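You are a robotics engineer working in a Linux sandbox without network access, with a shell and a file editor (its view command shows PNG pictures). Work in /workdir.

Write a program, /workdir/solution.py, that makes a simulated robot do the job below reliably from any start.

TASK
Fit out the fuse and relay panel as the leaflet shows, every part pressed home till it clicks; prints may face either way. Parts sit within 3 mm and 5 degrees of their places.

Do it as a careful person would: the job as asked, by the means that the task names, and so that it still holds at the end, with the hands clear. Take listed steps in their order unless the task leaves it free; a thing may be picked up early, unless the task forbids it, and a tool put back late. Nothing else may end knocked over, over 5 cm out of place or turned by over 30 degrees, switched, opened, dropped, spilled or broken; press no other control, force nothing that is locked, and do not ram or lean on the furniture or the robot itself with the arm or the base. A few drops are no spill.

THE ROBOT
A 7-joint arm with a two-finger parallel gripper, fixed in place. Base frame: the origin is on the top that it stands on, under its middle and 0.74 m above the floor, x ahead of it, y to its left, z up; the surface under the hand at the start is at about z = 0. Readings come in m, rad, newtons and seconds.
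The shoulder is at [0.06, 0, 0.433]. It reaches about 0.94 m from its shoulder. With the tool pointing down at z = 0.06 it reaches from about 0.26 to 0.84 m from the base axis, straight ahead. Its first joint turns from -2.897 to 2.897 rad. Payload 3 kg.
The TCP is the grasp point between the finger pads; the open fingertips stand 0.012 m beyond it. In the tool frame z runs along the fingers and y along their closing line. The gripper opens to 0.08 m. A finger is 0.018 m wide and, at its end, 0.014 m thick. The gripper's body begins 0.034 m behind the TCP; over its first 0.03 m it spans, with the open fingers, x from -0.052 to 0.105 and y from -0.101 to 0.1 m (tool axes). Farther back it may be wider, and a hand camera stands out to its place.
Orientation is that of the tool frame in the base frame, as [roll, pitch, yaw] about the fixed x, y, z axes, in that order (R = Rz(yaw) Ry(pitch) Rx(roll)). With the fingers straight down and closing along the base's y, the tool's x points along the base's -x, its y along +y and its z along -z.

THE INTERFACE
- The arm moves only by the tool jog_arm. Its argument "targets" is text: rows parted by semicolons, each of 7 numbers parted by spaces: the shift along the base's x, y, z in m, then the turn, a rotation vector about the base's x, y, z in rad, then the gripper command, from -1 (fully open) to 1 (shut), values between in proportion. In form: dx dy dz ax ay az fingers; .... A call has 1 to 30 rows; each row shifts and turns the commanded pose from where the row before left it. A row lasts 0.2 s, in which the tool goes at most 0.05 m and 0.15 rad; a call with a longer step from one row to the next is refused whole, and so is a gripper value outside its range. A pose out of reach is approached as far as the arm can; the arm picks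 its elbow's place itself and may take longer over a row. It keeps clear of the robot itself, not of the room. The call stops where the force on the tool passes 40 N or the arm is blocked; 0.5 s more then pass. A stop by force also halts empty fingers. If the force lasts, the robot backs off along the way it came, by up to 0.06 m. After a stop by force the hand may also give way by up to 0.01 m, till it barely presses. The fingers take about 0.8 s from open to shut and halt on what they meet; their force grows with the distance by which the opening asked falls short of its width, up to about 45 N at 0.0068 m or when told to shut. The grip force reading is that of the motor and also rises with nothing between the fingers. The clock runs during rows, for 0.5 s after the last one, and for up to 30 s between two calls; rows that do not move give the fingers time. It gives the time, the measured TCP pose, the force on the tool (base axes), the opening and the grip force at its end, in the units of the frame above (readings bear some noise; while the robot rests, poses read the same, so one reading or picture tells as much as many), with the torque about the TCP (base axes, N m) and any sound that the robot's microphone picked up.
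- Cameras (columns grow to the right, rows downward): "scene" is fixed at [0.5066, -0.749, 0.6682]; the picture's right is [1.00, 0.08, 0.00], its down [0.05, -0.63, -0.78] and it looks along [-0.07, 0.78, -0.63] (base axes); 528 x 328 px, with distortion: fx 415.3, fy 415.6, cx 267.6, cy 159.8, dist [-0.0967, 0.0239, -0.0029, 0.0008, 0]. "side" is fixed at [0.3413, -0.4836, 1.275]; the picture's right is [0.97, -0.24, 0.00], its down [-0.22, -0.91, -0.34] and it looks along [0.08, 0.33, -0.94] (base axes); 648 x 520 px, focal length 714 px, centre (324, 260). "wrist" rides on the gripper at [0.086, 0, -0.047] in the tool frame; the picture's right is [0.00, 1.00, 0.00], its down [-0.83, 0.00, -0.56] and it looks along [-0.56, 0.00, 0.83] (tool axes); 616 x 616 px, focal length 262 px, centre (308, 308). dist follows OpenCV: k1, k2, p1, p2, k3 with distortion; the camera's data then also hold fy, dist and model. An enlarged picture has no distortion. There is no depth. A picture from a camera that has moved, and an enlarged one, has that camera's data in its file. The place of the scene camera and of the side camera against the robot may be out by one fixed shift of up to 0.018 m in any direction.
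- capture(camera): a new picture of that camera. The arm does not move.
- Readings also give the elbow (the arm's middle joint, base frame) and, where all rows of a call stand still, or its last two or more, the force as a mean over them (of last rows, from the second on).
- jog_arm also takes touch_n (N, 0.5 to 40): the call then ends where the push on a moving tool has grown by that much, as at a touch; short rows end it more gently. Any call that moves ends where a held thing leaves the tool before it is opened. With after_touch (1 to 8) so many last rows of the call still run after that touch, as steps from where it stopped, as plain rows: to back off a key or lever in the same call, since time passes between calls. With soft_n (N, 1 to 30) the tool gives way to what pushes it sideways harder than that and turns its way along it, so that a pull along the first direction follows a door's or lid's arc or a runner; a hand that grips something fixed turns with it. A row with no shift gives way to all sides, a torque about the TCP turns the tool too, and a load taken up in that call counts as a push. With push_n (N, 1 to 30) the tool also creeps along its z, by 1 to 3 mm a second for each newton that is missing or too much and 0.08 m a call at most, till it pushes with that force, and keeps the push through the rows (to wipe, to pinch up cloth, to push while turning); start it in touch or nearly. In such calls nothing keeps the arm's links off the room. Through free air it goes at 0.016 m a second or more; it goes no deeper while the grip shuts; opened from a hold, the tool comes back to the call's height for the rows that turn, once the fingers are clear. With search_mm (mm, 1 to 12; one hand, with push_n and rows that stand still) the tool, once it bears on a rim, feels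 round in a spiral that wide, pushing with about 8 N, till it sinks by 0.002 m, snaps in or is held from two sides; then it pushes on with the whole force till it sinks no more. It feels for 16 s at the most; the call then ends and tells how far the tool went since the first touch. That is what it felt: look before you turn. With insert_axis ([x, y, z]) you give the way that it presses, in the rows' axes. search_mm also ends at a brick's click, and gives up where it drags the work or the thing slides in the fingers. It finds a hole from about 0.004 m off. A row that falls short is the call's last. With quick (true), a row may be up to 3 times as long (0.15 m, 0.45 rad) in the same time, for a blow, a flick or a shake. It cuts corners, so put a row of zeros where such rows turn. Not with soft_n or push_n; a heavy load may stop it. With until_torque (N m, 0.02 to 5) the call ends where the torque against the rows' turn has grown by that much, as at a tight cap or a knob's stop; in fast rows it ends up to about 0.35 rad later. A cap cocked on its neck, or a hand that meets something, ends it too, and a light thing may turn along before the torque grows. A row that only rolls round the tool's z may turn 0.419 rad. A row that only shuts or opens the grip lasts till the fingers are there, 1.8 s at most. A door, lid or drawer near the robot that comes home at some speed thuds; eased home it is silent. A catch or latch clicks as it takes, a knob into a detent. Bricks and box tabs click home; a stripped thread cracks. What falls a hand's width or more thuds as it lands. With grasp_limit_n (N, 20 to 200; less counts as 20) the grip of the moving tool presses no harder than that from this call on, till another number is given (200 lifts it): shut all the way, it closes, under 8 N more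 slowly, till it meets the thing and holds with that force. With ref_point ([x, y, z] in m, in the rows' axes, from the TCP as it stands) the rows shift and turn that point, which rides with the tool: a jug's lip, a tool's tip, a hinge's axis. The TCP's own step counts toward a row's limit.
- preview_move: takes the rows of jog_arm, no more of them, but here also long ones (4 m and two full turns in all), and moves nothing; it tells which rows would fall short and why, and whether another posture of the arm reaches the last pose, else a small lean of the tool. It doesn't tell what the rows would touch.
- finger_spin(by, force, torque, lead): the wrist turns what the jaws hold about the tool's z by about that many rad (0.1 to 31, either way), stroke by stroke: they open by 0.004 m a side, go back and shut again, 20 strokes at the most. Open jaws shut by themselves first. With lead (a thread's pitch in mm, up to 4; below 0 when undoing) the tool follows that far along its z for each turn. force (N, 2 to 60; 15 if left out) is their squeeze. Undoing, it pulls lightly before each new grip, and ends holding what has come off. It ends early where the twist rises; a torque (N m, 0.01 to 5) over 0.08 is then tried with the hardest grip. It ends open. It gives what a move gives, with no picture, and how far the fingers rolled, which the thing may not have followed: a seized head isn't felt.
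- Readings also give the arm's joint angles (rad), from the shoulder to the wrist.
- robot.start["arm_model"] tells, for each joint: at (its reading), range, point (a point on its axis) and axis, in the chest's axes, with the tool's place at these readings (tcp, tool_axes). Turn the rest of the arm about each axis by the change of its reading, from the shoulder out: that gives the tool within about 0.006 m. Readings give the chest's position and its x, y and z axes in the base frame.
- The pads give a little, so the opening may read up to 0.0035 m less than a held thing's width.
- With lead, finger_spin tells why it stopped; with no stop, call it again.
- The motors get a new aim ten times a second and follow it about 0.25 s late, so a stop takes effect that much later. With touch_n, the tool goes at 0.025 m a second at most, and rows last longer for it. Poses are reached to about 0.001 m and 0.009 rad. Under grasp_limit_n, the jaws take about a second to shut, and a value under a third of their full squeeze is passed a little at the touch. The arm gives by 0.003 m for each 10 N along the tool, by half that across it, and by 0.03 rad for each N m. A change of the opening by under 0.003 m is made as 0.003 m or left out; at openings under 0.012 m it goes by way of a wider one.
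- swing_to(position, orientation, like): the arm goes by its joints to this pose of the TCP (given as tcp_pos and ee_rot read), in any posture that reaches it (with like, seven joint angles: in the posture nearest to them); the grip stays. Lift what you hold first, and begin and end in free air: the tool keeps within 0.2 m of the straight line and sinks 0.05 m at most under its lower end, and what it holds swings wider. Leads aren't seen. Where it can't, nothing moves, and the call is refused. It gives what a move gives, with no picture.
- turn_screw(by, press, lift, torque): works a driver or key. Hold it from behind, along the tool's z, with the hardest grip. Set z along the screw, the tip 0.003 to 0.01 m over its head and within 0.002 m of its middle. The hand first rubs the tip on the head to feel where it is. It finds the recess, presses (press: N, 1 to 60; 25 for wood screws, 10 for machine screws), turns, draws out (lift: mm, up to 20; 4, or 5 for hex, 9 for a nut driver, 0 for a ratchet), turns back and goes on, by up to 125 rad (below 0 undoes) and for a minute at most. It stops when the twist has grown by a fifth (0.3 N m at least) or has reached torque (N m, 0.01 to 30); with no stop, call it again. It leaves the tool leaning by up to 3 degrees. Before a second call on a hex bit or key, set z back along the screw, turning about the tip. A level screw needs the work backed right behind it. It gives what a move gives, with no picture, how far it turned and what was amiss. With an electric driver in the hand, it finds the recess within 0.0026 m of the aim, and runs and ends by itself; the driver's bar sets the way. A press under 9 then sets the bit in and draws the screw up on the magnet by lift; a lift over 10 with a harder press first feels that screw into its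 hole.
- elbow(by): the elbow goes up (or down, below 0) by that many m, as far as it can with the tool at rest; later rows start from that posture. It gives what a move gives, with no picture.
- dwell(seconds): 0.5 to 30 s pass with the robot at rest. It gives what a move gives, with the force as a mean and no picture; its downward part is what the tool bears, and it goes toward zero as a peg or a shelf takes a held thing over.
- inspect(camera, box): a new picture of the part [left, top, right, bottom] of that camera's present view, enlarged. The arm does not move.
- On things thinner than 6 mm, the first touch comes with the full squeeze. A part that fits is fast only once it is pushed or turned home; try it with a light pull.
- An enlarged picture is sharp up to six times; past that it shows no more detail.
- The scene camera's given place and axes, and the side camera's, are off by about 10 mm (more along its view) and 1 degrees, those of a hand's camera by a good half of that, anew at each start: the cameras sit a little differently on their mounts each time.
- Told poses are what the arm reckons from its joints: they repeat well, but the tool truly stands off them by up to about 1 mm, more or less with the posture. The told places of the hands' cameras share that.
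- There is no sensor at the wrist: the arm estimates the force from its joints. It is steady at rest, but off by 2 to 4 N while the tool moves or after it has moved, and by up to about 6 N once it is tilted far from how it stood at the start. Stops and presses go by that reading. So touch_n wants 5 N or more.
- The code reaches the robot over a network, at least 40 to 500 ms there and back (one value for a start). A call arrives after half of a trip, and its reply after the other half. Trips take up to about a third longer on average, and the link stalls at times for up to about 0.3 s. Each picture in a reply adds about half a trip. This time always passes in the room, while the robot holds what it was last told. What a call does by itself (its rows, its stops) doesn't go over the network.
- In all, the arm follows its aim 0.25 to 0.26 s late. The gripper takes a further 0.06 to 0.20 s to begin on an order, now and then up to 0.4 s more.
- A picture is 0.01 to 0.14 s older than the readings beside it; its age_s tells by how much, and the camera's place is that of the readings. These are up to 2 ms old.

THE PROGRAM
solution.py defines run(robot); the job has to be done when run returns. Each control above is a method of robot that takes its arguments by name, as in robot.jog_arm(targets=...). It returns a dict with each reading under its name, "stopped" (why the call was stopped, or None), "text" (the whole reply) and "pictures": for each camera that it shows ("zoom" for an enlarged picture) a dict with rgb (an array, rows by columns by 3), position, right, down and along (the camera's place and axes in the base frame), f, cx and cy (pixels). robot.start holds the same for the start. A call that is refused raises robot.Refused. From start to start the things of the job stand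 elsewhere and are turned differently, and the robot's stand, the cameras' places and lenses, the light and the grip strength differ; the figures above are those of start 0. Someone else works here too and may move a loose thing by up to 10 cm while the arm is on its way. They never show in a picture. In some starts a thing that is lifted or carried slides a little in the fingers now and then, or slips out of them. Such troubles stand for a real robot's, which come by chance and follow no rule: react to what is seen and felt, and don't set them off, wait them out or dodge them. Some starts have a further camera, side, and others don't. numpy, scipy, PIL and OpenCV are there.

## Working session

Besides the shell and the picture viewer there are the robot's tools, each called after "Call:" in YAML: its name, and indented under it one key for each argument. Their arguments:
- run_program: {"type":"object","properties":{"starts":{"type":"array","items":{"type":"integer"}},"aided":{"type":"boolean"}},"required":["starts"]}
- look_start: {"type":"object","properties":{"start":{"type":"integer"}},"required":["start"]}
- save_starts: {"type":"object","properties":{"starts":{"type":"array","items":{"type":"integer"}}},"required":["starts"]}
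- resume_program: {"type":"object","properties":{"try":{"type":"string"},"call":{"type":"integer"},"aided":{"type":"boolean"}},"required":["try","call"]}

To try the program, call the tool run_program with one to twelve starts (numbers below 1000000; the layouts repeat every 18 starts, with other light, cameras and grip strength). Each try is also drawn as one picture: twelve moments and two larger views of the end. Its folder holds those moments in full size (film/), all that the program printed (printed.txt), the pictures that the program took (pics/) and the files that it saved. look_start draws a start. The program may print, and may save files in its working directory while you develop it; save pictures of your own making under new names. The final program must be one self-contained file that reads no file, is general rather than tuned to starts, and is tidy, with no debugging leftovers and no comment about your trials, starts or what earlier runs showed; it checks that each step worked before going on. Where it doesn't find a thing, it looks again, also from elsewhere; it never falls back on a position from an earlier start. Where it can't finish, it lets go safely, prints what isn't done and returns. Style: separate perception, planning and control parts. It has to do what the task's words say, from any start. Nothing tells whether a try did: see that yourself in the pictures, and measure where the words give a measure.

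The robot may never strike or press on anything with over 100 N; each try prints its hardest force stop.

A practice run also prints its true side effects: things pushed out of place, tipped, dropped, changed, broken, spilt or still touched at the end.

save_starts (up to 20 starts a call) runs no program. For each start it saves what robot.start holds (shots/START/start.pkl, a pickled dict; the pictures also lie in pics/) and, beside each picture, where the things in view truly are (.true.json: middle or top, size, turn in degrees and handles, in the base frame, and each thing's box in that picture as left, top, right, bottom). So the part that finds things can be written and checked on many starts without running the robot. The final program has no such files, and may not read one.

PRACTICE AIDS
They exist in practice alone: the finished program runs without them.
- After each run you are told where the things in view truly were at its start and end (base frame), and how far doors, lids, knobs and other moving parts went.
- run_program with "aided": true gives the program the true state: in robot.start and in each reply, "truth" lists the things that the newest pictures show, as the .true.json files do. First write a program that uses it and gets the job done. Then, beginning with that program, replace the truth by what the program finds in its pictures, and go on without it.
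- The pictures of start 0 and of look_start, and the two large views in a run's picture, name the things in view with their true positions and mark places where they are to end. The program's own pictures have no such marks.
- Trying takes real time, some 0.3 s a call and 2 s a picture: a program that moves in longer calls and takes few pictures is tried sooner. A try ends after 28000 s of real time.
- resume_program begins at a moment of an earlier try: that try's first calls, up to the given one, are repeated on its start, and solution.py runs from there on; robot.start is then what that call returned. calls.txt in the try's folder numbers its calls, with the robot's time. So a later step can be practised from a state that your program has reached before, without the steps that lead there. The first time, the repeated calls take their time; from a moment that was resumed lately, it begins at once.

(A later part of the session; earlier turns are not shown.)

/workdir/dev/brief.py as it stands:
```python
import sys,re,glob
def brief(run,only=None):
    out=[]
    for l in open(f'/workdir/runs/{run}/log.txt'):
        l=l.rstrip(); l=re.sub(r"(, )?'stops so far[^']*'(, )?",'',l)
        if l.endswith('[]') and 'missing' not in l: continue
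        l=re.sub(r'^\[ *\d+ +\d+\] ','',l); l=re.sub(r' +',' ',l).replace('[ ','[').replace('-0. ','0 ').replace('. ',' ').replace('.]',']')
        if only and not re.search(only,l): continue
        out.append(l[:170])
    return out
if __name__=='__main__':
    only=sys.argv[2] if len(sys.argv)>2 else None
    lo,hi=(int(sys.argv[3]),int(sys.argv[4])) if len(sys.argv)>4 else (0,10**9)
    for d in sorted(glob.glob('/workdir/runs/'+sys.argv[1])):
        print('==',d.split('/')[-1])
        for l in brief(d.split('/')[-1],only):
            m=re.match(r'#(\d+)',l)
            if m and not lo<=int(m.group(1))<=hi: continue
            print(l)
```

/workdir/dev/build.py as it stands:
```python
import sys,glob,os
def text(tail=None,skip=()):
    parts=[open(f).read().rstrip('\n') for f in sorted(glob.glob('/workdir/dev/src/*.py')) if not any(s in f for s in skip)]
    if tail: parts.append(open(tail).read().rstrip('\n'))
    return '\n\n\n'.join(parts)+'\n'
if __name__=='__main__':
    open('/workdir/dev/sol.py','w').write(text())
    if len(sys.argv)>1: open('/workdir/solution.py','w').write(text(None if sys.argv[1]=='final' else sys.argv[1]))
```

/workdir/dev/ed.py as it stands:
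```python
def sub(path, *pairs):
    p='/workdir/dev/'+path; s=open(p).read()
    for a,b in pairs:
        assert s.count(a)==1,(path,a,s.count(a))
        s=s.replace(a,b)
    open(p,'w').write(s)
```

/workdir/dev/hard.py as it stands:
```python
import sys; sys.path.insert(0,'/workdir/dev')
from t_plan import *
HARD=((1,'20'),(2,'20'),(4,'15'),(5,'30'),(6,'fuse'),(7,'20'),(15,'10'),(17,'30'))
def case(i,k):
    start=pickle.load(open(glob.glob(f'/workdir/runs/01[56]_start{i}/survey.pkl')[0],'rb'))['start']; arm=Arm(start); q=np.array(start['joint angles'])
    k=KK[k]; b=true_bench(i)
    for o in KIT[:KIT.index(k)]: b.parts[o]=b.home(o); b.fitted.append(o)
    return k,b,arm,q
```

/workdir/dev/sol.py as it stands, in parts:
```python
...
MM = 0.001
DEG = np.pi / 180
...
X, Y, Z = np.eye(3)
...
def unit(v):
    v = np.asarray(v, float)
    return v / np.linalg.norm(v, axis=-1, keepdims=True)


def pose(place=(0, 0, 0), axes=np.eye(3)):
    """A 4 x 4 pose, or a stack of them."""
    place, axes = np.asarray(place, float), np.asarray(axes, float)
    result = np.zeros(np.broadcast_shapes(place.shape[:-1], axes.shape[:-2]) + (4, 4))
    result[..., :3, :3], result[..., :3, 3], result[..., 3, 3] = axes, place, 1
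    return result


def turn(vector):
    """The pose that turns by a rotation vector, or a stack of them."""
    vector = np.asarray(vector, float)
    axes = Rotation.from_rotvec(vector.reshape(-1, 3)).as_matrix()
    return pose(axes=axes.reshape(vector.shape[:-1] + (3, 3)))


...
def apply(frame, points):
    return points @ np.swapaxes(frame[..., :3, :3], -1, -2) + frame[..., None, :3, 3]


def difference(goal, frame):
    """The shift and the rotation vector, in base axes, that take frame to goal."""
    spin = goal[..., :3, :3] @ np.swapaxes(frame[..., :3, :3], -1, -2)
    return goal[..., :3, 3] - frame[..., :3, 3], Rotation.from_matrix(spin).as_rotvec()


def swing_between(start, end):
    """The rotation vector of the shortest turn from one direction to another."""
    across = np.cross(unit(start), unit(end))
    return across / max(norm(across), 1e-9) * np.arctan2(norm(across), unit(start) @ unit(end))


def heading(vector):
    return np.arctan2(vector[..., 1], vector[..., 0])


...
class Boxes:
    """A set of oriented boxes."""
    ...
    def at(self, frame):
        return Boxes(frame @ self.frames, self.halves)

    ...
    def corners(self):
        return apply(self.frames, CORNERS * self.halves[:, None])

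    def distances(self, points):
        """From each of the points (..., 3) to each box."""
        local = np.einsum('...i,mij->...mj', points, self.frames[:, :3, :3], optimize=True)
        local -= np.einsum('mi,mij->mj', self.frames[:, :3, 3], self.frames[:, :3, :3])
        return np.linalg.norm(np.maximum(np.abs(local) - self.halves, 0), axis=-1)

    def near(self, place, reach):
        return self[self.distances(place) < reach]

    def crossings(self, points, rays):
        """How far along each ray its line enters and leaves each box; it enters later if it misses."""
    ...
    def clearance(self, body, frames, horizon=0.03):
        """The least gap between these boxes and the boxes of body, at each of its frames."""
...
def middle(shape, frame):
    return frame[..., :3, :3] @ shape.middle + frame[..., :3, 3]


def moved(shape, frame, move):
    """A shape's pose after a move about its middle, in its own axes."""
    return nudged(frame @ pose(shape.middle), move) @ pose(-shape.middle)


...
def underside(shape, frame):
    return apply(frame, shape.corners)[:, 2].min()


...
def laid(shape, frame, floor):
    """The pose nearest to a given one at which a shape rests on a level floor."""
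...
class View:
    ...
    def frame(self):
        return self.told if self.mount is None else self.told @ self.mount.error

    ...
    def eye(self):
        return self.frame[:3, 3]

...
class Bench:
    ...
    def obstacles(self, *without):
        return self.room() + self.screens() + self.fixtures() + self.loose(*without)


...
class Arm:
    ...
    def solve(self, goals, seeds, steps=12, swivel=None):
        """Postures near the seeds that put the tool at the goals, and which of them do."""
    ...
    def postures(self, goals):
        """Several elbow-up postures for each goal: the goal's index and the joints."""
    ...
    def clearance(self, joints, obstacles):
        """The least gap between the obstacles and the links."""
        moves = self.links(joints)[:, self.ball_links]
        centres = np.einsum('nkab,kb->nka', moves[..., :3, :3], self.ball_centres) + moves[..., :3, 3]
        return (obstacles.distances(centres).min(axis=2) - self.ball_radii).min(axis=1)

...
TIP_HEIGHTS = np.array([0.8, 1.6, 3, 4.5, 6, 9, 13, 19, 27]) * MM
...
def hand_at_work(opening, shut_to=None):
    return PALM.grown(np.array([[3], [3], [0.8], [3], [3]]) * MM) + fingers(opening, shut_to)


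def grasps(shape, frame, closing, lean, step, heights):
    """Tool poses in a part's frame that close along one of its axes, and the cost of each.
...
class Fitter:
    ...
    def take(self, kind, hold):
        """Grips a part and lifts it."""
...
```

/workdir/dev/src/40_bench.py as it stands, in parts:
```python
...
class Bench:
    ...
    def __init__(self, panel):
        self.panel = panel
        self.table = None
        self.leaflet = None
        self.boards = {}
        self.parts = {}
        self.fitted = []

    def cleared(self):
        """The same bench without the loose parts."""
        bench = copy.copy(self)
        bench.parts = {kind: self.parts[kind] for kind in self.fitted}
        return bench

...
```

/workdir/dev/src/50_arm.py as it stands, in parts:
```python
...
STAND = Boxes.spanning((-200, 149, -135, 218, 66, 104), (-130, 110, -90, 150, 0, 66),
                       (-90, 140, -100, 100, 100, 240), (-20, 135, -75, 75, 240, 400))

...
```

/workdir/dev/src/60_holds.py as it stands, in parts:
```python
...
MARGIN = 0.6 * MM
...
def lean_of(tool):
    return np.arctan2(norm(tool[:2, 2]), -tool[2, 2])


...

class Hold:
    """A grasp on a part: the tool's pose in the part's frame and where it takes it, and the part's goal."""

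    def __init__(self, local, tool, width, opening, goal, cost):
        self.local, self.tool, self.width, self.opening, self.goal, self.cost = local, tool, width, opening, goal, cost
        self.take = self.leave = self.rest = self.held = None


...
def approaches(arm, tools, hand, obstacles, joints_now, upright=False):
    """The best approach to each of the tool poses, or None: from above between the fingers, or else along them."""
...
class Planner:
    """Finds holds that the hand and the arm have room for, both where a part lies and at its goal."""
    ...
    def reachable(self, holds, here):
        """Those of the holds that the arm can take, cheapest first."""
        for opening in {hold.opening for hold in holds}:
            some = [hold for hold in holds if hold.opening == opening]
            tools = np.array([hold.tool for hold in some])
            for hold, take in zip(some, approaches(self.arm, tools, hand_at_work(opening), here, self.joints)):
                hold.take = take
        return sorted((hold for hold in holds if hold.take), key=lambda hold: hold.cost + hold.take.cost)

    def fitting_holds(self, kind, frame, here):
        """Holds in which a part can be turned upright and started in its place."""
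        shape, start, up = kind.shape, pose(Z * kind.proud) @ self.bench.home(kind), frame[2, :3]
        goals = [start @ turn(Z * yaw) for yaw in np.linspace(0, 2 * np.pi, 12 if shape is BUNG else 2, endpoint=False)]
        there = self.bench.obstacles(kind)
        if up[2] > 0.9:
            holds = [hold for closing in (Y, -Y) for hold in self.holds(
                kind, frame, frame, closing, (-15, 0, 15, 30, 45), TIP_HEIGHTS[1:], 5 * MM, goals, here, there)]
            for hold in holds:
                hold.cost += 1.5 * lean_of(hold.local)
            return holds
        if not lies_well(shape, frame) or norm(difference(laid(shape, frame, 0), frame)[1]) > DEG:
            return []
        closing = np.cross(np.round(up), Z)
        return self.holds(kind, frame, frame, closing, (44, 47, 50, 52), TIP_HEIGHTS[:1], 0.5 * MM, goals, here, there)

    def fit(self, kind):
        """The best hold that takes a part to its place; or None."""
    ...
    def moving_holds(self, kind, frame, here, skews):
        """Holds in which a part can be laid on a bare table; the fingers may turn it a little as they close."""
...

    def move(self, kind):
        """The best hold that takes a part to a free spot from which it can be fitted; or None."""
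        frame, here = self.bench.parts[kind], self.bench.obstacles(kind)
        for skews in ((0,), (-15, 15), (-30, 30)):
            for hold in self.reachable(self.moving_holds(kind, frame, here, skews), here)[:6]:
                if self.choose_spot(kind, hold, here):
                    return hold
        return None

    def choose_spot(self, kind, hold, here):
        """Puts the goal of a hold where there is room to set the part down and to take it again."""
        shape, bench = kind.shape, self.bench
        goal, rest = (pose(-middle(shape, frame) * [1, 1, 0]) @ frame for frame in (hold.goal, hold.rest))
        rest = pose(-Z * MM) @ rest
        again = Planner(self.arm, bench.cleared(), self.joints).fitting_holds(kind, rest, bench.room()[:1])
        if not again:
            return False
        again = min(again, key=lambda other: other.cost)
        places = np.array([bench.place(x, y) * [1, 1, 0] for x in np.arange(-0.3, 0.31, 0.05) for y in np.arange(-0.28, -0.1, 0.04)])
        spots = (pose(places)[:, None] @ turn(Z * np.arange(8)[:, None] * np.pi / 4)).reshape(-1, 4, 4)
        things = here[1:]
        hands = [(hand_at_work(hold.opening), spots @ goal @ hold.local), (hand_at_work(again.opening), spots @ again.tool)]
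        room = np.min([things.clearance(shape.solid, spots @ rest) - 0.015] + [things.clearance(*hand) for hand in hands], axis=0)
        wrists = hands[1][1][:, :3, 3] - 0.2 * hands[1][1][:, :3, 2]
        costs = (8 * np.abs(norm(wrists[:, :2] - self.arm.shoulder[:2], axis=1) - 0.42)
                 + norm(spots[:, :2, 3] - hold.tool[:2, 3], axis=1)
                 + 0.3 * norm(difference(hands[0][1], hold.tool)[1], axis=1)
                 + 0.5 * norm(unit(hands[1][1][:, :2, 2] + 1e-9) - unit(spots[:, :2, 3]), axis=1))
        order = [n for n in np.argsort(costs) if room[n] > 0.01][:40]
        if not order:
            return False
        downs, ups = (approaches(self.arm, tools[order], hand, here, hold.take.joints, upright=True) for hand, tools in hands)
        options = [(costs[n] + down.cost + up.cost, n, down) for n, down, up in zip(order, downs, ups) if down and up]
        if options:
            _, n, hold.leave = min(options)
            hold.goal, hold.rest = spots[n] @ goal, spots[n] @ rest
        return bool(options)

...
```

View /tmp/m.png

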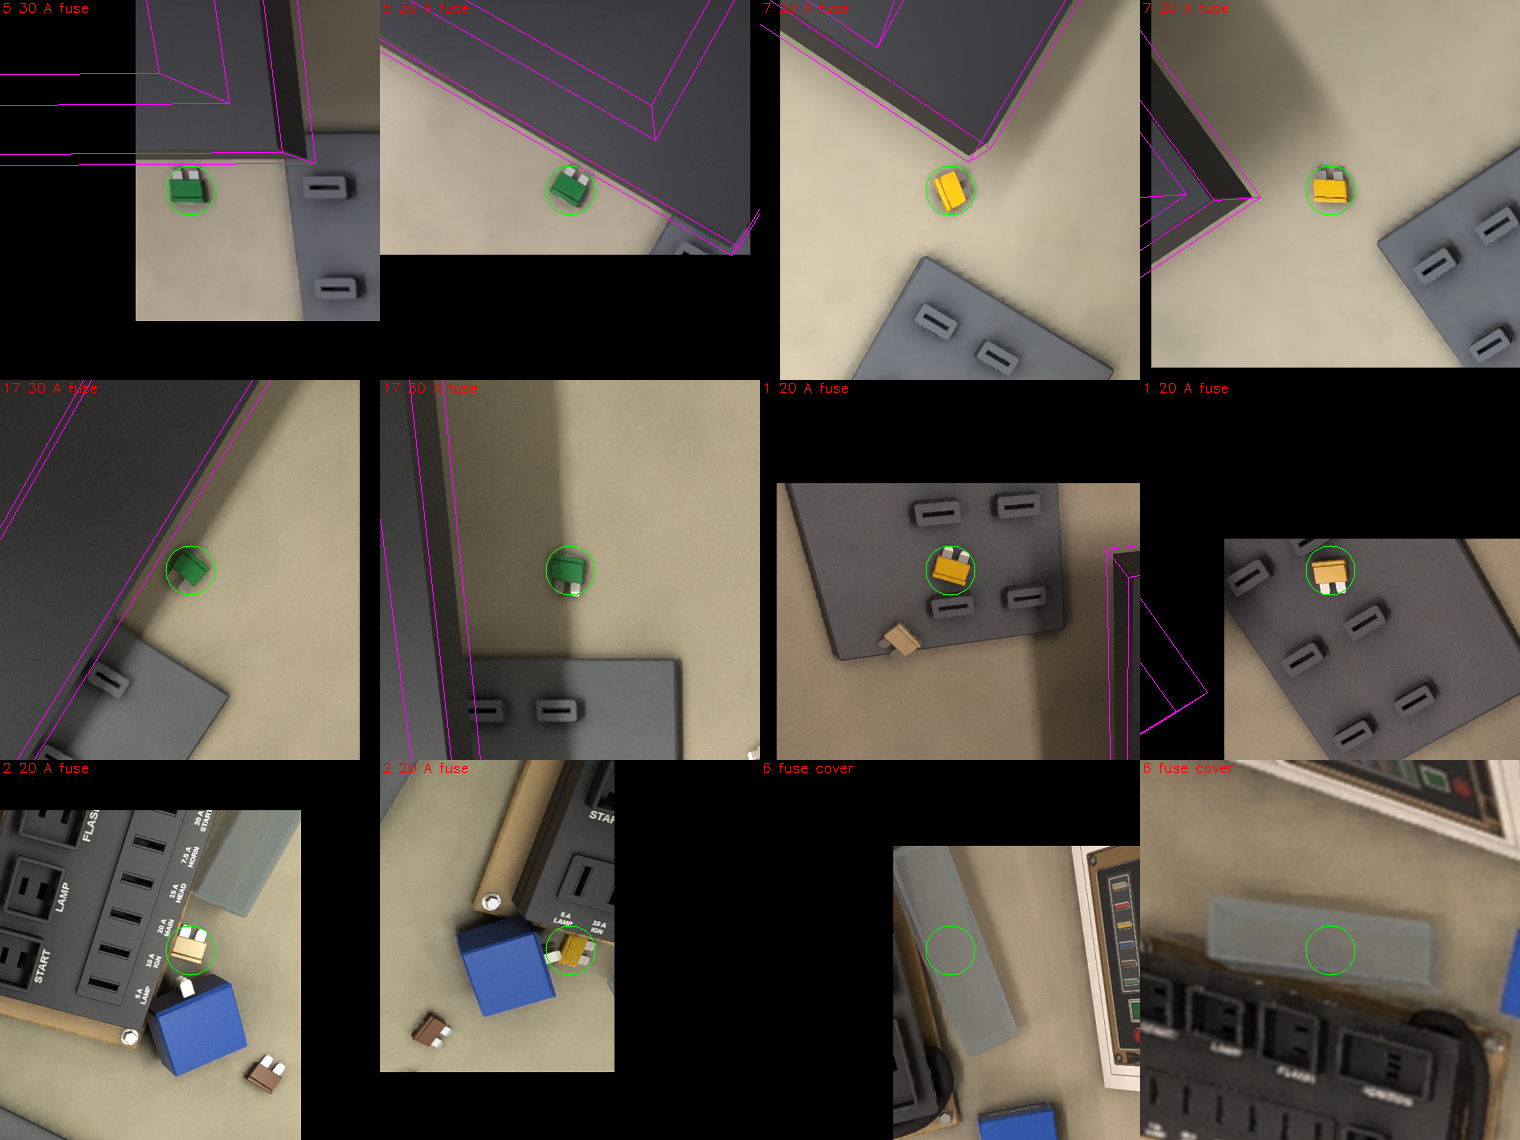

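```bash
cd /workdir && cat > dev/t_why.py <<'E'
from hard import *
def why(i,kn,leans=(-35,-30,-25,-20,-15,0,15,30,36,42,47,52),skews=(0,-15,15,-30,30,-45,45)):
    kind,b,arm,q=case(i,kn); shape=kind.shape; frame=b.parts[kind]; here=b.obstacles(kind).near(frame[:3,3],0.25)
    rows=[]
    for axis,skew in itertools.product(np.eye(3),skews):
        along=frame[:3,:3]@axis
        if abs(along[2])>0.75 or np.ptp(shape.corners@axis)>0.07: continue
        for side in (1,-1):
            slope=np.arcsin(along[2])
            wanted=turn(Z*(heading(along)+skew*DEG))[:3,:3]@[np.cos(slope),0,np.sin(slope)]
            twist=swing_between(axis,wanted@frame[:3,:3]); as_if=moved(shape,frame,[0,0,0,*twist])
            width=np.ptp(apply(frame,shape.corners)@as_if[:3,:3]@axis)
            for lean in leans:
                local,costs=grasps(shape,as_if,side*axis,lean*DEG,1*MM,TIP_HEIGHTS)
                if not len(local): continue
                hand=hand_at_work(width+4*MM,width)
                g=here.clearance(hand,as_if@local,0.005); n=g.argmax()
                T=(as_if@local[n])[None]
                worst=min((here[m:m+1].clearance(hand[k:k+1],T,0.005)[0],k,m) for k in range(len(hand)) for m in range(len(here))) if g[n]>-0.006 else (0,0,0)
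                rows.append((g[n]*1000,axis.argmax(),skew,side,lean,costs[n],worst[1],mm(here.frames[worst[2],:3,3]),mm(here.halves[worst[2]])))
    rows.sort(key=lambda r:-min(r[0],1.5)+0.02*abs(r[2]))
    print('==',i,kind.name)
    for r in rows[:6]: print('  gap %.1f axis %d skew %d side %d lean %d cost %.1f handbox %d'%r[:7],*r[7:])
if __name__=='__main__':
    for i,k in HARD: why(i,k)
E
cd dev && python3 build.py && OMP_NUM_THREADS=1 python3 t_why.py
```

```text
== 1 20 A fuse
  gap 2.9 axis 0 skew 45 side -1 lean 36 cost 3.9 handbox 5 [160.7 299.3   2.6] [85. 70.  4.]
  gap 2.9 axis 0 skew 45 side -1 lean 42 cost 3.9 handbox 5 [160.7 299.3   2.6] [85. 70.  4.]
  gap 2.6 axis 0 skew 45 side -1 lean 47 cost 3.5 handbox 2 [215.7 298.3  10.9] [ 5.7 11.6  4.8]
  gap 0.2 axis 0 skew -15 side 1 lean 52 cost 3.8 handbox 9 [105.7 298.3  10.8] [ 5.7 11.6  4.8]
  gap -0.5 axis 0 skew -15 side 1 lean 47 cost 3.8 handbox 1 [-25.5  41.5  85. ] [174.5 176.5  19. ]
  gap -0.1 axis 0 skew 45 side -1 lean 52 cost 3.6 handbox 2 [215.7 298.3  10.9] [ 5.7 11.6  4.8]
== 2 20 A fuse
  gap -5.7 axis 2 skew -30 side 1 lean -15 cost 2.9 handbox 9 [552.1 156.1   4.2] [111.5  62.    4. ]
  gap -5.8 axis 2 skew -30 side -1 lean 15 cost 2.9 handbox 5 [547.5 252.   12.6] [3.2 0.3 4.5]
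  gap -6.2 axis 0 skew 45 side -1 lean 0 cost 4.2 handbox 0 [552.1 156.1 -49.8] [2000. 2000.   50.]
  gap -7.2 axis 2 skew 0 side 1 lean 0 cost 2.9 handbox 0 [552.1 156.1 -49.8] [2000. 2000.   50.]
  gap -6.3 axis 0 skew 45 side 1 lean 0 cost 4.2 handbox 0 [552.1 156.1 -49.8] [2000. 2000.   50.]
  gap -7.2 axis 2 skew 0 side -1 lean 0 cost 2.8 handbox 0 [552.1 156.1 -49.8] [2000. 2000.   50.]
== 4 15 A fuse
  gap 1.6 axis 0 skew 0 side 1 lean -30 cost 3.4 handbox 5 [550.3 -29.4 -50.3] [2000. 2000.   50.]
  gap 1.6 axis 0 skew 0 side 1 lean -25 cost 3.6 handbox 5 [550.3 -29.4 -50.3] [2000. 2000.   50.]
  gap 1.6 axis 0 skew 0 side 1 lean -20 cost 3.1 handbox 5 [550.3 -29.4 -50.3] [2000. 2000.   50.]
  gap 1.6 axis 0 skew 0 side 1 lean -15 cost 2.9 handbox 5 [550.3 -29.4 -50.3] [2000. 2000.   50.]
  gap 3.0 axis 0 skew 0 side 1 lean 0 cost 4.2 handbox 5 [550.3 -29.4 -50.3] [2000. 2000.   50.]
  gap 1.6 axis 0 skew 0 side 1 lean 15 cost 3.3 handbox 5 [550.3 -29.4 -50.3] [2000. 2000.   50.]
== 5 30 A fuse
  gap 0.1 axis 0 skew 0 side 1 lean 47 cost 3.7 handbox 3 [ 25.   0. 170.] [115. 100.  70.]
  gap 0.1 axis 0 skew 0 side 1 lean 42 cost 4.1 handbox 3 [ 25.   0. 170.] [115. 100.  70.]
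  gap -0.9 axis 0 skew 0 side 1 lean 52 cost 4.1 handbox 0 [210.2 203.8  11.7] [ 5.8 11.6  4.8]
  gap -1.9 axis 0 skew 15 side 1 lean 52 cost 3.9 handbox 2 [210.2 248.8   3.5] [85. 70.  4.]
  gap -4.5 axis 0 skew 0 side 1 lean 36 cost 4.1 handbox 4 [-25.5  41.5  85. ] [174.5 176.5  19. ]
  gap -4.3 axis 0 skew -15 side 1 lean 52 cost 4.1 handbox 1 [-25.5  41.5  85. ] [174.5 176.5  19. ]
== 6 fuse cover
  gap -0.3 axis 1 skew 45 side 1 lean 30 cost 4.0 handbox 2 [540.3 -32.9  22.6] [16.  16.  22.8]
  gap -2.6 axis 1 skew 0 side -1 lean -25 cost 3.9 handbox 3 [516.3 -48.5  17.3] [93.7 51.8 17.5]
  gap -2.6 axis 1 skew 0 side 1 lean 30 cost 3.9 handbox 0 [668.7 237.1  93.9] [213.  86. 153.]
  gap -2.6 axis 1 skew 0 side -1 lean -20 cost 3.4 handbox 5 [516.3 -48.5  17.3] [93.7 51.8 17.5]
  gap -3.2 axis 1 skew 0 side 1 lean 36 cost 4.0 handbox 9 [516.3 -48.5  17.3] [93.7 51.8 17.5]
  gap -3.3 axis 1 skew 0 side -1 lean -15 cost 2.9 handbox 5 [516.3 -48.5  17.3] [93.7 51.8 17.5]
== 7 20 A fuse
  gap -0.7 axis 0 skew 30 side 1 lean 42 cost 4.1 handbox 4 [-25.5  41.5  85. ] [174.5 176.5  19. ]
  gap -1.8 axis 0 skew 30 side 1 lean 47 cost 4.1 handbox 2 [217.  256.2  11.1] [ 5.7 11.6  4.8]
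  gap -1.6 axis 0 skew 45 side 1 lean 42 cost 4.2 handbox 2 [217.  256.2  11.1] [ 5.7 11.6  4.8]
  gap -3.8 axis 0 skew -45 side -1 lean 47 cost 4.1 handbox 1 [-25.5  41.5  85. ] [174.5 176.5  19. ]
  gap -3.9 axis 0 skew -45 side -1 lean 52 cost 4.2 handbox 1 [216.1 300.2  11.1] [ 5.7 11.6  4.8]
  gap -5.0 axis 0 skew 30 side 1 lean 52 cost 4.2 handbox 2 [271.  302.3   2.8] [85. 70.  4.]
== 15 10 A fuse
  gap 1.6 axis 0 skew 0 side 1 lean -30 cost 4.0 handbox 5 [480.3 296.4 -50.4] [2000. 2000.   50.]
  gap 1.6 axis 0 skew 0 side 1 lean -25 cost 3.6 handbox 5 [480.3 296.4 -50.4] [2000. 2000.   50.]
  gap 1.6 axis 0 skew 0 side 1 lean -20 cost 3.3 handbox 5 [480.3 296.4 -50.4] [2000. 2000.   50.]
  gap 1.6 axis 0 skew 0 side 1 lean -15 cost 3.1 handbox 5 [480.3 296.4 -50.4] [2000. 2000.   50.]
  gap 3.0 axis 0 skew 0 side 1 lean 0 cost 4.2 handbox 5 [480.3 296.4 -50.4] [2000. 2000.   50.]
  gap 1.6 axis 0 skew 0 side 1 lean 15 cost 3.7 handbox 5 [480.3 296.4 -50.4] [2000. 2000.   50.]
== 17 30 A fuse
  gap -4.7 axis 2 skew 15 side -1 lean -15 cost 2.9 handbox 2 [-25.5  41.5  85. ] [174.5 176.5  19. ]
  gap -8.8 axis 0 skew -45 side 1 lean 52 cost 4.1 handbox 0 [349.6 279.1 -50. ] [2000. 2000.   50.]
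  gap -9.9 axis 2 skew 15 side -1 lean 0 cost 2.8 handbox 0 [349.6 279.1 -50. ] [2000. 2000.   50.]
  gap -11.7 axis 2 skew 0 side -1 lean 0 cost 2.8 handbox 0 [349.6 279.1 -50. ] [2000. 2000.   50.]
  gap -13.3 axis 0 skew -45 side 1 lean 47 cost 4.1 handbox 0 [349.6 279.1 -50. ] [2000. 2000.   50.]
  gap -17.8 axis 0 skew -45 side 1 lean 42 cost 4.1 handbox 0 [349.6 279.1 -50. ] [2000. 2000.   50.]
```

```bash
cd /workdir && cat dev/exp_map.py; ls runs | tail -12; for r in $(ls runs | tail -3); do echo == $r; cut -c1-220 runs/$r/log.txt | grep -i -E "search|felt|sank" | head -14; done
```

```text
class D(Driver):
    def __init__(s, robot):
        s.robot = robot; s.command = 1.0; s.clicks = 0; s.note(robot.start if 'tcp_pos' in robot.start else robot.dwell(seconds=0.5)); s.aim = s.tool
def run(robot):
    d = D(robot)
    tool = raised(d.tool, -0.04)
    def show(tag):
        s, r = difference(d.tool, tool)
        extra = [l for l in d.reply['text'].splitlines() if l.split(':')[0] not in ('t', 'tcp_pos', 'ee_rot', 'ft_force', 'ft_torque', 'grip_width', 'finger_force', 'joint angles', 'elbow', 'chest position', 'chest axes', 'stops so far', 'mean force') and not l.startswith('joints allow')]
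        print(tag, d.reply['t'], 'at', (s / MM).round(1), (r / DEG).round(1), d.force, d.opening, extra)
    def peck(dx, dy):
        aim = pose([dx * MM, dy * MM, 0]) @ tool
        d.follow((raised(d.aim, max(0, aim[2, 3] + 8 * MM - d.aim[2, 3])), 4 * MM), (raised(aim, 8 * MM), 5 * MM), (raised(aim, 2.8 * MM), 1.5 * MM))
        show((dx, dy))
    for dx, dy, n in ((0, -0.7, 8), (0.9, 0, 8), (0, -1.2, 12), (1, 1.8, 12), (-1, -1, 6), (0, 0.8, 8)):
        peck(dx, dy)
        d.note(robot.jog_arm(targets='0 0 0 0 0 0 1', push_n=n, search_mm=2, insert_axis=[0, 0, -1]))
        d.aim = d.tool
        show('  search %d' % n)
    d.glide(raised(tool, 0.04))
    print([t for t in robot.capture(camera='wrist')['truth'] if 'flash' in t['name']])
016_start16
016_start17
017_start0
017_start18
018_start0
018_start12
019_start0
019_start12
019_start8
020_start0
021_start12
022_start12
== 020_start0
== 021_start12
== 022_start12cut: runs/020_start0/log.txt: No such file or directory
cut: runs/021_start12/log.txt: No such file or directory
cut: runs/022_start12/log.txt: No such file or directory
```

```bash
cd /workdir && cut -c1-330 runs/022_start12/printed.txt | head -20; python3 dev/brief.py '019_start8' 'insert|press|DONE|TROUB' | head -70
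```

```text
(0, -0.7) 1015.0 at [ 0.2 -0.2  3.9] [-0.1  0.   0.1] [-2.3  1.2  8.9] 0.0255 []
  search 8 1028.0 at [ 0.4  1.2 -0.9] [ 0.3  0.4 -0.4] [-2.7 -1.5  2.3] 0.0255 ['the tool went since the first touch: [0.0003, 0.0013, -0.0046]', 'stopped in row 1: it sank and bears again, or is held from two sides; the commanded pose is now the measured one']
(0.9, 0) 1030.2 at [ 0.7 -0.2  3.8] [ 0.1  0.  -0.1] [-2.3  0.5  5.1] 0.0255 []
  search 8 1038.7 at [ 0.4  0.6 -0.9] [ 0.2  0.2 -0.1] [-1.6 -0.3  3.1] 0.0255 ['the tool went since the first touch: [-0.0002, 0.0008, -0.0046]', 'stopped in row 1: it sank and bears again, or is held from two sides; the commanded pose is now the measured one']
(0, -1.2) 1040.9 at [ 0.3 -1.2  4.9] [0.1 0.1 0.1] [-2.3  1.7  9.3] 0.0255 []
  search 12 1046.4 at [-0.7  1.3 -1. ] [ 0.5  0.1 -0.4] [-0.5 -1.3  3.1] 0.0255 ['the tool went since the first touch: [-0.0009, 0.0025, -0.0059]', 'stopped in row 1: it sank and bears again, or is held from two sides; the commanded pose is now the measured one']
(1, 1.8) 1048.5 at [0.7 1.3 3.7] [-0.2 -0.   0.1] [-1.7 -0.7  5.8] 0.0255 []
  search 12 1056.5 at [-0.7  1.1 -1. ] [-0.2  0.1 -0.5] [-0.4 -1.2  3.3] 0.0255 ['the tool went since the first touch: [-0.0013, -0.0002, -0.0046]', 'stopped in row 1: it sank and bears again, or is held from two sides; the commanded pose is now the measured one']
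(-1, -1) 1058.7 at [-1.2 -0.2  3.9] [-0.2  0.1 -0.1] [-0.7  0.9  4.9] 0.0255 []
  search 6 1062.9 at [-1.5  0.6  3.9] [-0.4 -0.5 -0.4] [ 0.3 -1.6  3. ] 0.0255 ['the tool went since the first touch: [-0.0002, 0.0006, 0.0001]', 'stopped in row 1: it sank and bears again, or is held from two sides; the commanded pose is now the measured one']
(0, 0.8) 1064.8 at [0.1 1.7 3.7] [-0.  -0.   0.3] [-2.3 -0.5  5.6] 0.0255 []
  search 8 1071.7 at [ 0.5  0.4 -0.8] [-0.3  0.  -0.2] [-2.   0.   2.3] 0.0255 ['the tool went since the first touch: [0.0004, -0.0009, -0.0046]', 'stopped in row 1: it sank and bears again, or is held from two sides; the commanded pose is now the measured one']
[{'name': 'flasher unit', 'centre': [0.358, -0.406, 0.092], 'size': [0.026, 0.026, 0.043], 'yaw': -90.0, 'tilt': 0, 'foot_top_z': [0.071, 0.114]}]
== 019_start8
#108 insert [0 0] left 0.6 [0 2.2 10.9] 18.0
#116 press 18 left 1.5 [-1.7 0.5 1.6] clicks 1
#117 DONE 20 A fuse
#161 insert [0 0] left -0.6 [-0.9 1.1 11.2] 18.3
#169 press 18 left 1.6 [-1 -0.2 1.7] clicks 1
#170 press TROUBLE the 10 A fuse did not go home
#213 insert [0 0] left 0.8 [0.5 1.7 12.4] 18.0
#221 press 18 left 1.3 [0.9 0.4 4.7] clicks 1
#222 DONE 10 A fuse
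#269 insert [0 0] left 0.3 [-0.5 3.4 11.4] 18.3
#277 press 18 left 1.3 [0.2 1.1 2.5] clicks 1
#278 DONE 5 A fuse
#324 insert [0 0] left 0.1 [1 1.4 2.4] 18.0
#330 press 18 left 1.5 [-0.5 -2.3 1.3] clicks 1
#331 DONE 15 A fuse
#374 insert [0 0] left -0.2 [-0.3 3.3 12.7] 18.0
#380 press 18 left 1.2 [0.3 -0.2 2.4] clicks 1
#381 DONE 7.5 A fuse
#425 insert [0 0] left -0.4 [-0.8 4 11.6] 18.0
#431 press 18 left 1.4 [0.6 1.5 2.4] clicks 1
#432 DONE 30 A fuse
#455 insert [0 0] left -0.7 [0.5 1.7 9.2] 32.3
#461 press 18 left 0.5 [-0.1 2.1 1.7] clicks 1
#462 DONE fuse cover
#510 insert [0 0] left 5.0 [-0.2 0 2.8] 23.3
#512 insert [1 0] left 0.5 [-1.1 2.2 10.6] 23.3
#519 press 18 left 3.2 [-1.1 2.7 1.2] clicks 0
#520 press 27 left -0.2 [0 2.6 3 ] clicks 1
#521 DONE starter relay
#537 take TROUBLE the fingers did not close on the lamp relay
#537 make_ready TROUBLE the fingers did not close on the lamp relay
#577 insert [0 0] left -0.2 [-2.3 1.4 9.9] 19.4
#585 press 18 left -0.2 [-1.5 1.2 2.8] clicks 1
#586 DONE lamp relay
#599 reach_down TROUBLE the fingers met something beside the flasher unit
#600 take TROUBLE the fingers met something beside the flasher unit
#600 make_ready TROUBLE the fingers met something beside the flasher unit
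#612 reach_down TROUBLE the fingers met something beside the flasher unit
#613 take TROUBLE the fingers met something beside the flasher unit
#613 make_ready TROUBLE the fingers met something beside the flasher unit
#625 reach_down TROUBLE the fingers met something beside the flasher unit
#626 take TROUBLE the fingers met something beside the flasher unit
#626 make_ready TROUBLE the fingers met something beside the flasher unit
#638 reach_down TROUBLE the fingers met something beside the flasher unit
#639 take TROUBLE the fingers met something beside the flasher unit
#639 make_ready TROUBLE the fingers met something beside the flasher unit
#682 insert [0 0] left 3.4 [0.2 0 2.1] 25.3
#689 press 18 left 9.0 [-1.5 0.4 1.1] clicks 0
#690 press 27 left -0.0 [-2.8 1 2.5] clicks 1
#691 DONE flasher unit
#738 insert [0 0] left 5.0 [0.5 0.5 0.3] 45.5
#740 insert [1 0] left -2.5 [-0.5 0.4 1.8] 45.5
#747 press 18 left 0.6 [-0.1 0.7 0.6] clicks 1
#748 DONE ignition unit
#792 insert [0 0] left 3.6 [-1.5 0.8 1.1] 16.9
#794 insert [1 0] left 3.6 [-0.5 -0.2 1.7] 16.9
#796 insert [-1 0] left 3.5 [-2.1 1.4 1.5] 16.9
#798 insert [0 1] left 4.7 [0.4 -0.4 1.1] 16.9
#800 insert [0 -1] left -1.0 [-0.6 0.8 5.6] 16.9
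#807 press 18 left 0.2 [0.4 0.6 1.7] clicks 1
#808 DONE diode block
#855 insert [0 0] left -0.4 [0.5 6.8 12.2] 15.8
#861 press 18 left -0.0 [-0.6 0.9 -0.4] clicks 1
#862 DONE test port bung
```

```bash
cd /workdir/dev && python3 - <<'E'
from ed import sub
sub('src/40_bench.py',
("        self.fitted = []\n","        self.fitted = []\n        self.shunned = []\n"))
sub('src/60_holds.py',
('''class Hold:
    """A grasp on a part: the tool's pose in the part's frame and where it takes it, and the part's goal."""
''','''def touches(shape, frame):
    """Tool poses that put the shut fingertips on the middle of a part's top, and the cost of each."""
    leans, yaws = np.meshgrid(np.array([0, 15, -15, 27, -27, 36, 42, 47, 52]) * DEG, np.arange(36) * 10 * DEG)
    leans, yaws, centre = leans.reshape(-1, 1), yaws.reshape(-1, 1), middle(shape, frame)
    enter, leave = shape.body.at(frame).crossings(centre[None], Z[None])
    tips = (12 * Z - 9 * np.sign(leans) * X) * MM
    tools = pose(centre + Z * leave[enter < leave].max()) @ turn(Z * yaws) @ turn(X * np.pi) @ turn(Y * leans) @ pose(-tips)
    return tools, 0.7 * np.abs(leans[:, 0])


class Hold:
    """A grasp on a part: the tool's pose in the part's frame and where it takes it, and the part's goal."""
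'''),
('''        return sorted((hold for hold in holds if hold.take), key=lambda hold: hold.cost + hold.take.cost)
''','''        for hold in holds:
            hold.cost += self.shyness(hold.tool)
        return sorted((hold for hold in holds if hold.take), key=lambda hold: hold.cost + hold.take.cost)

    def shyness(self, tool):
        """The cost of a tool's pose for being like those that have failed."""
        gaps = [difference(tool, failed) for failed in self.bench.shunned]
        return sum(1.5 * np.exp(-norm(shift) / 0.02 - norm(spin) / 0.6) for shift, spin in gaps)
'''),
('''    def move(self, kind):
        """The best hold that takes a part to a free spot from which it can be fitted; or None."""
        frame, here = self.bench.parts[kind], self.bench.obstacles(kind)
        for skews in ((0,), (-15, 15), (-30, 30)):
            for hold in self.reachable(self.moving_holds(kind, frame, here, skews), here)[:6]:
                if self.choose_spot(kind, hold, here):
                    return hold
        return None
''','''    def move(self, kind, skews):
        """The best hold that takes a part to a free spot from which it can be fitted; or None."""
        frame, here = self.bench.parts[kind], self.bench.obstacles(kind)
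        for skew in skews:
            for hold in self.reachable(self.moving_holds(kind, frame, here, {-skew, skew}), here)[:6]:
                if self.choose_spot(kind, hold, here):
                    return hold
        return None

    def hindrances(self, kind):
        """The loose parts that keep the hand from a part."""
        bench, frame = self.bench, self.bench.parts[kind]
        fixed = bench.cleared().obstacles()
        for hold in self.reachable(self.moving_holds(kind, frame, fixed, (-15, 0, 15)), fixed)[:1]:
            way = pose(hold.take.back * np.arange(0, 0.05, 0.01)[:, None]) @ hold.tool
            return [other for other, at in bench.parts.items() if other is not kind and other not in bench.fitted
                    and other.shape.solid.at(at).clearance(hand_at_work(hold.opening, hold.width), way).min() < 2 * MM]
        return []

    def drag_shifts(self, kind, here):
        """Level shifts that slide a part to where it is easier to take, and the cost of each."""
        shape, frame = kind.shape, self.bench.parts[kind]
        floor = underside(shape, frame)
        headings = turn(Z * np.arange(24)[:, None] * 15 * DEG)[:, :3, 0]
        shifts = headings[:, None] * np.arange(0, 0.145, 0.005)[:, None]
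        gaps = here.clearance(shape.solid, pose(shifts.reshape(-1, 3) + Z * 2 * MM) @ frame, MM).reshape(24, -1)
        open_way = np.minimum.accumulate(gaps, axis=1) >= gaps[0, 0] - 0.5 * MM
        shifts = np.concatenate([[0 * Z], shifts[:, 4::3][open_way[:, 4::3]]])
        holds = self.moving_holds(kind, laid(shape, frame, floor), Boxes(), (0,))
        free = [here.clearance(hand_at_work(hold.opening + 4 * MM), pose(shifts) @ hold.tool, MM) > 0 for hold in holds]
        ends = middle(shape, frame) * [1, 1, 0] + shifts
        costs = (4 * norm(shifts, axis=1) + 3 / (0.5 + np.sqrt(np.sum(free, axis=0)))
                 + 15 * np.maximum(np.abs(norm(ends - self.arm.shoulder * [1, 1, 0], axis=1) - 0.47) - 0.22, 0)
                 + 100 * here.distances(ends + Z * (floor - MM)).min(axis=1))
        better = costs < costs[0] - 0.1
        return shifts[better], costs[better]

    def drag(self, kind):
        """The best way to slide a part along under the shut fingertips, as a hold of no width; or None."""
        frame, here, hand = self.bench.parts[kind], self.bench.obstacles(kind), hand_at_work(0)
        tools, costs = touches(kind.shape, frame)
        gaps = here.clearance(hand, tools, 4 * MM)
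        holds = self.reachable([Hold(inv(frame) @ tool, tool, 0, 0, None, cost - 200 * gap)
                                for tool, cost, gap in zip(tools, costs, gaps) if gap > MARGIN], here)[:12]
        shifts, costs = self.drag_shifts(kind, here)
        options = [(hold.cost + hold.take.cost + cost, hold, shift) for hold in holds for shift, cost in zip(shifts, costs)]
        for _, hold, shift in sorted(options, key=lambda option: option[0]):
            way = pose(np.linspace(0, 1, 15)[:, None] * shift) @ hold.tool
            if here.clearance(hand, way, MM).min() < MARGIN:
                continue
            joints, reached = self.arm.solve(way, np.tile(hold.take.joints, (len(way), 1)))
            if reached.all() and self.arm.clearance(joints, here).min() > 0.008:
                hold.leave, = approaches(self.arm, way[-1:], hand, here, joints[-1])
                hold.rest = pose(shift) @ frame
                if hold.leave:
                    return hold
        return None
'''),
('''                 + 0.5 * norm(unit(hands[1][1][:, :2, 2] + 1e-9) - unit(spots[:, :2, 3]), axis=1))
''','''                 + 0.5 * norm(unit(hands[1][1][:, :2, 2] + 1e-9) - unit(spots[:, :2, 3]), axis=1)
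                 + 5 * np.maximum(-0.16 - apply(inv(bench.panel), spots[:, :3, 3])[:, 1], 0))
'''))
E
python3 build.py; cat > t_drag.py <<'E'
from hard import *
def one(c):
    kind,b,arm,q=case(*c); P=Planner(arm,b,q); out=[f'== {c}']
    for step in range(4):
        t0=time.time()
        if P.fit(kind): out.append('  FIT'); break
        h=P.move(kind,(0,15))
        if h: out.append('  move cost %.1f lean %.0f  %.0fs'%(h.cost,lean_of(h.tool)/DEG,time.time()-t0)); break
        t0=time.time(); h=P.drag(kind)
        if h:
            out.append('  drag cost %.1f+%.1f lean %.0f z %s shift %s gap %.1f %.0fs'%(h.cost,h.take.cost,lean_of(h.tool)/DEG,h.tool[:3,2].round(2),mm(h.rest[:3,3]-b.parts[kind][:3,3]),1000*b.obstacles(kind).clearance(hand_at_work(0),h.tool[None])[0],time.time()-t0)+str(h.take.joints.round(2)))
            b.parts[kind]=laid(kind.shape,h.rest,underside(kind.shape,h.rest)); continue
        H=P.hindrances(kind); out.append('  hindrances '+str([k.name for k in H])+' %.0fs'%(time.time()-t0))
        for o in H:
            h=P.move(o,(0,15)) or P.drag(o)
            if h: out.append('   shift %s width %.0f'%(o.name,h.width*1000)); b.parts[o]=h.rest; break
        else: break
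    return '\n'.join(out)
if __name__=='__main__':
    with mp.Pool(2) as p:
        for r in p.imap(one,HARD): print(r,flush=True)
E
OMP_NUM_THREADS=1 python3 t_drag.py
```

```text
== (1, '20')
  drag cost -0.3+0.2 lean 42 z [-0.63 -0.23 -0.74] shift [12.9 48.3  0. ] gap 4.2 0s[1.1  0.32 0.03 2.61 0.64 0.89 0.2 ]
  FIT
== (2, '20')
  hindrances ['fuse cover', 'ignition unit'] 1s
   shift fuse cover width 33
  hindrances ['ignition unit'] 1s
   shift ignition unit width 46
  move cost 3.9 lean 0  0s
== (4, '15')
  drag cost -0.4+0.8 lean 36 z [ 0.59 -0.   -0.81] shift [-135.2   36.2    0. ] gap 4.4 1s[ 0.18  1.17 -0.09  1.26 -0.18  0.1  -2.8 ]
  move cost 1.7 lean 0  0s
== (5, '30')
  hindrances [] 1s
== (6, 'fuse')
  hindrances [] 3s
== (7, '20')
  drag cost -0.2+0.7 lean 47 z [-0.   -0.73 -0.68] shift [  0. 125.   0.] gap 4.1 0s[ 1.33  0.57  0.03  2.34 -0.19  1.05 -0.04]
  move cost 1.7 lean 0  0s
== (15, '10')
  drag cost -0.4+0.4 lean 36 z [ 0.55  0.2  -0.81] shift [-125.    0.    0.] gap 4.4 1s[ 0.54  1.13 -0.11  1.35 -0.11  0.05 -2.85]
  FIT
== (17, '30')
  drag cost -0.3+0.1 lean 42 z [-0.12 -0.66 -0.74] shift [ 0. 80.  0.] gap 4.4 0s[1.6  0.34 0.14 2.62 0.24 0.9  0.13]
  FIT
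```

```bash
cd /workdir/dev && cat > /tmp/t.py <<'E'
from hard import *
for c in ((5,'30'),(6,'fuse')):
    kind,b,arm,q=case(*c); P=Planner(arm,b,q)
    frame, here, hand = b.parts[kind], b.obstacles(kind), hand_at_work(0)
    tools, costs = touches(kind.shape, frame)
    gaps = here.clearance(hand, tools, 4 * MM)
    print(c,(gaps>MARGIN).sum())
    for n in np.argsort(-gaps)[:6]:
        T=tools[n][None]; near=here.near(frame[:3,3],0.25)
        worst=min((near[m:m+1].clearance(hand[k:k+1],T,0.005)[0],k,m) for k in range(len(hand)) for m in range(len(near)))
        idx,J=arm.postures(T)
        a=approaches(arm,T,hand,here,q)[0]
        print('  gap %.1f lean %.0f'%(gaps[n]*1000,lean_of(tools[n])/DEG),tools[n][:3,2].round(2),tools[n][:3,0].round(2),worst[1],mm(near.halves[worst[2]]),len(J),mm(arm.clearance(J,here)) if len(J) else '',a and a.cost)
    s,cs=P.drag_shifts(kind,here); print(len(s),mm(s[np.argsort(cs)[:5]]).tolist(),np.sort(cs)[:5])
print(vec(inv(b.panel)@b.leaflet))
E
PYTHONPATH=. OMP_NUM_THREADS=1 python3 /tmp/t.py
```

```text
Traceback (most recent call last):
  File "/tmp/t.py", line 1, in <module>
    from hard import *
  File "/workdir/dev/hard.py", line 2, in <module>
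    from t_plan import *
  File "/workdir/dev/t_plan.py", line 1, in <module>
    from sv import *
  File "/workdir/dev/sv.py", line 2, in <module>
    from data import *
  File "/workdir/dev/data.py", line 2, in <module>
    from sol import *
  File "/workdir/dev/sol.py", line 5, in <module>
    import cv2
ModuleNotFoundError: No module named 'cv2'
```

```bash
cd /workdir/dev && cp /tmp/t.py t_tmp.py && OMP_NUM_THREADS=1 python3 t_tmp.py
```

```text
(5, '30') 0
  gap 0.4 lean 52 [-0.78  0.14 -0.62] [-0.61  0.11  0.79] 1 [174.5 176.5  19. ] 4 [42.2 42.2 42.2 42.2] 0.6375332790918344
  gap -0.1 lean 42 [-0.67  0.   -0.74] [-0.74  0.    0.67] 3 [115. 100.  70.] 4 [39.2 14.2 39.2 39.2] None
  gap -0.1 lean 47 [-0.73  0.   -0.68] [-0.68 -0.    0.73] 3 [115. 100.  70.] 4 [47.9 32.  47.9 47.9] None
  gap -1.8 lean 52 [-0.79  0.   -0.62] [-0.62 -0.    0.79] 1 [ 5.8 11.6  4.8] 4 [42.2 42.2 42.2 42.2] None
  gap -4.1 lean 52 [-0.78 -0.14 -0.62] [-0.61 -0.11  0.79] 3 [115. 100.  70.] 4 [40.9 40.9 40.9 40.9] None
  gap -5.4 lean 47 [-0.72  0.13 -0.68] [-0.67  0.12  0.73] 1 [174.5 176.5  19. ] 4 [46.4 27.3 46.4 46.4] None
81 [[125.0, 0.0, 0.0], [140.0, 0.0, 0.0], [135.2, -36.2, 0.0], [110.0, 0.0, 0.0], [106.3, 28.5, 0.0]] [1.149 1.246 1.287 1.297 1.341]
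(6, 'fuse') 131
  gap 4.0 lean 0 [ 0. -0. -1.] [1. 0. 0.] 0 [2000. 2000.   50.] 2 [70.2 70.2] 0.3226630639318161
  gap 4.0 lean 15 [ 0.26 -0.   -0.97] [0.97 0.   0.26] 0 [2000. 2000.   50.] 5 [63.4 63.4 63.4 63.4 63.4] 0.5157416718220794
  gap 4.0 lean 15 [-0.26 -0.   -0.97] [ 0.97 -0.   -0.26] 0 [2000. 2000.   50.] 3 [69.9 69.9 69.9] 0.3220572822846744
  gap 4.0 lean 27 [ 0.45 -0.   -0.89] [0.89 0.   0.45] 0 [2000. 2000.   50.] 4 [53.1 53.1 53.1 53.1] 0.9156931315376762
  gap 4.0 lean 0 [ 0. -0. -1.] [0.77 0.64 0.  ] 0 [2000. 2000.   50.] 3 [70.2 70.2 66.7] 0.5028584613401741
  gap 4.0 lean 15 [ 0.2   0.17 -0.97] [0.74 0.62 0.26] 0 [2000. 2000.   50.] 5 [62.5 62.5 62.5 62.5 62.5] 0.388594351444971
0 [] []
[-99.  162.1   1.2  -0.1   0.1  -1.9]
```

```bash
cd /workdir/dev && python3 - <<'E'
from ed import sub
sub('src/50_arm.py',("(-90, 140, -100, 100, 100, 240), (-20, 135, -75, 75, 240, 400))","(-100, 105, -100, 100, 100, 240), (-20, 137, -75, 75, 100, 400))"))
sub('src/60_holds.py',("np.array([0, 15, -15, 27, -27, 36, 42, 47, 52]) * DEG, np.arange(36) * 10 * DEG)","np.array([0, 15, -15, 27, -27, 36, 42, 46, 50, 53]) * DEG, np.arange(0, 360, 6) * DEG)"))
E
python3 build.py; cat > t_tmp.py <<'E'
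from hard import *
kind,b,arm,q=case(6,'fuse'); self=Planner(arm,b,q); here=b.obstacles(kind)
shape, frame = kind.shape, self.bench.parts[kind]
floor = underside(shape, frame); print(floor)
headings = turn(Z * np.arange(24)[:, None] * 15 * DEG)[:, :3, 0]
shifts = headings[:, None] * np.arange(0, 0.145, 0.005)[:, None]
gaps = here.clearance(shape.solid, pose(shifts.reshape(-1, 3) + Z * 2 * MM) @ frame, MM).reshape(24, -1)
open_way = np.minimum.accumulate(gaps, axis=1) >= gaps[0, 0] - 0.5 * MM
print(gaps[0,0],open_way.sum(1))
shifts = np.concatenate([[0 * Z], shifts[:, 4::3][open_way[:, 4::3]]])
holds = self.moving_holds(kind, laid(shape, frame, floor), Boxes(), (0,))
print(len(holds),[(h.local[:3,1].round(),round(lean_of(h.tool)/DEG),mm(h.local[:3,3])) for h in holds])
free = [here.clearance(hand_at_work(hold.opening + 4 * MM), pose(shifts) @ hold.tool, MM) > 0 for hold in holds]
print(np.sum(free,0))
print([(k.name,mm(middle(k.shape,inv(b.panel)@F))) for k,F in b.parts.items()])
E
OMP_NUM_THREADS=1 python3 t_tmp.py
```

```text
0.00028216961492496693
0.00035668147404714184 [14 12 11 11 11 12 15 22 29 10  2  1  1  1  1  1  1  1  1  1  2  6  9 10]
14 [(array([0., 1., 0.]), 30, array([-2.5,  0. , 15.7])), (array([0., 1., 0.]), 15, array([-0. ,  0. , 14.7])), (array([0., 1., 0.]), 0, array([-0. ,  0. , 12.8])), (array([0., 1., 0.]), 15, array([-0. ,  0. , 14.7])), (array([0., 1., 0.]), 30, array([ 2.5,  0. , 15.7])), (array([0., 1., 0.]), 42, array([ 2.5,  0. , 15.7])), (array([0., 1., 0.]), 52, array([12.5,  0. , 19. ])), (array([-0., -1., -0.]), 30, array([ 2.5,  0. , 15.7])), (array([-0., -1., -0.]), 15, array([ 0. ,  0. , 14.7])), (array([-0., -1., -0.]), 0, array([ 0. ,  0. , 12.8])), (array([-0., -1., -0.]), 15, array([ 0. ,  0. , 14.7])), (array([-0., -1., -0.]), 30,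 array([-2.5,  0. , 15.7])), (array([-0., -1., -0.]), 42, array([-2.5,  0. , 15.7])), (array([-0., -1., -0.]), 52, array([-12.5,   0. ,  19. ]))]
[0 0 0 0 0 0 0 0 0 0 0 0 0 0 0 0 0 0 0 0 0 0 0 0 0 0 0 0 0 0 0 0 0 0 0 0 0 0 0 0 0 0 0 0 0 0]
[('20 A fuse', array([-35. , -23. ,  42.4])), ('10 A fuse', array([-54. , -23. ,  42.4])), ('5 A fuse', array([-73. , -23. ,  42.4])), ('15 A fuse', array([-16. , -23. ,  42.4])), ('7.5 A fuse', array([  3. , -23. ,  42.4])), ('30 A fuse', array([ 22. , -23. ,  42.4])), ('fuse cover', array([ 6.6, 80.8, 14.2])), ('starter relay', array([365.8, -49.9,  10. ])), ('lamp relay', array([139.3, -57.9,  13.7])), ('flasher unit', array([ 170.5, -124.5,   13. ])), ('ignition unit', array([131.7,  94.1,  11. ])), ('diode block', array([ 257.6, -206.7,    6.5])), ('test port bung', array([ 337.5, -146.1,    8.5]))]
```

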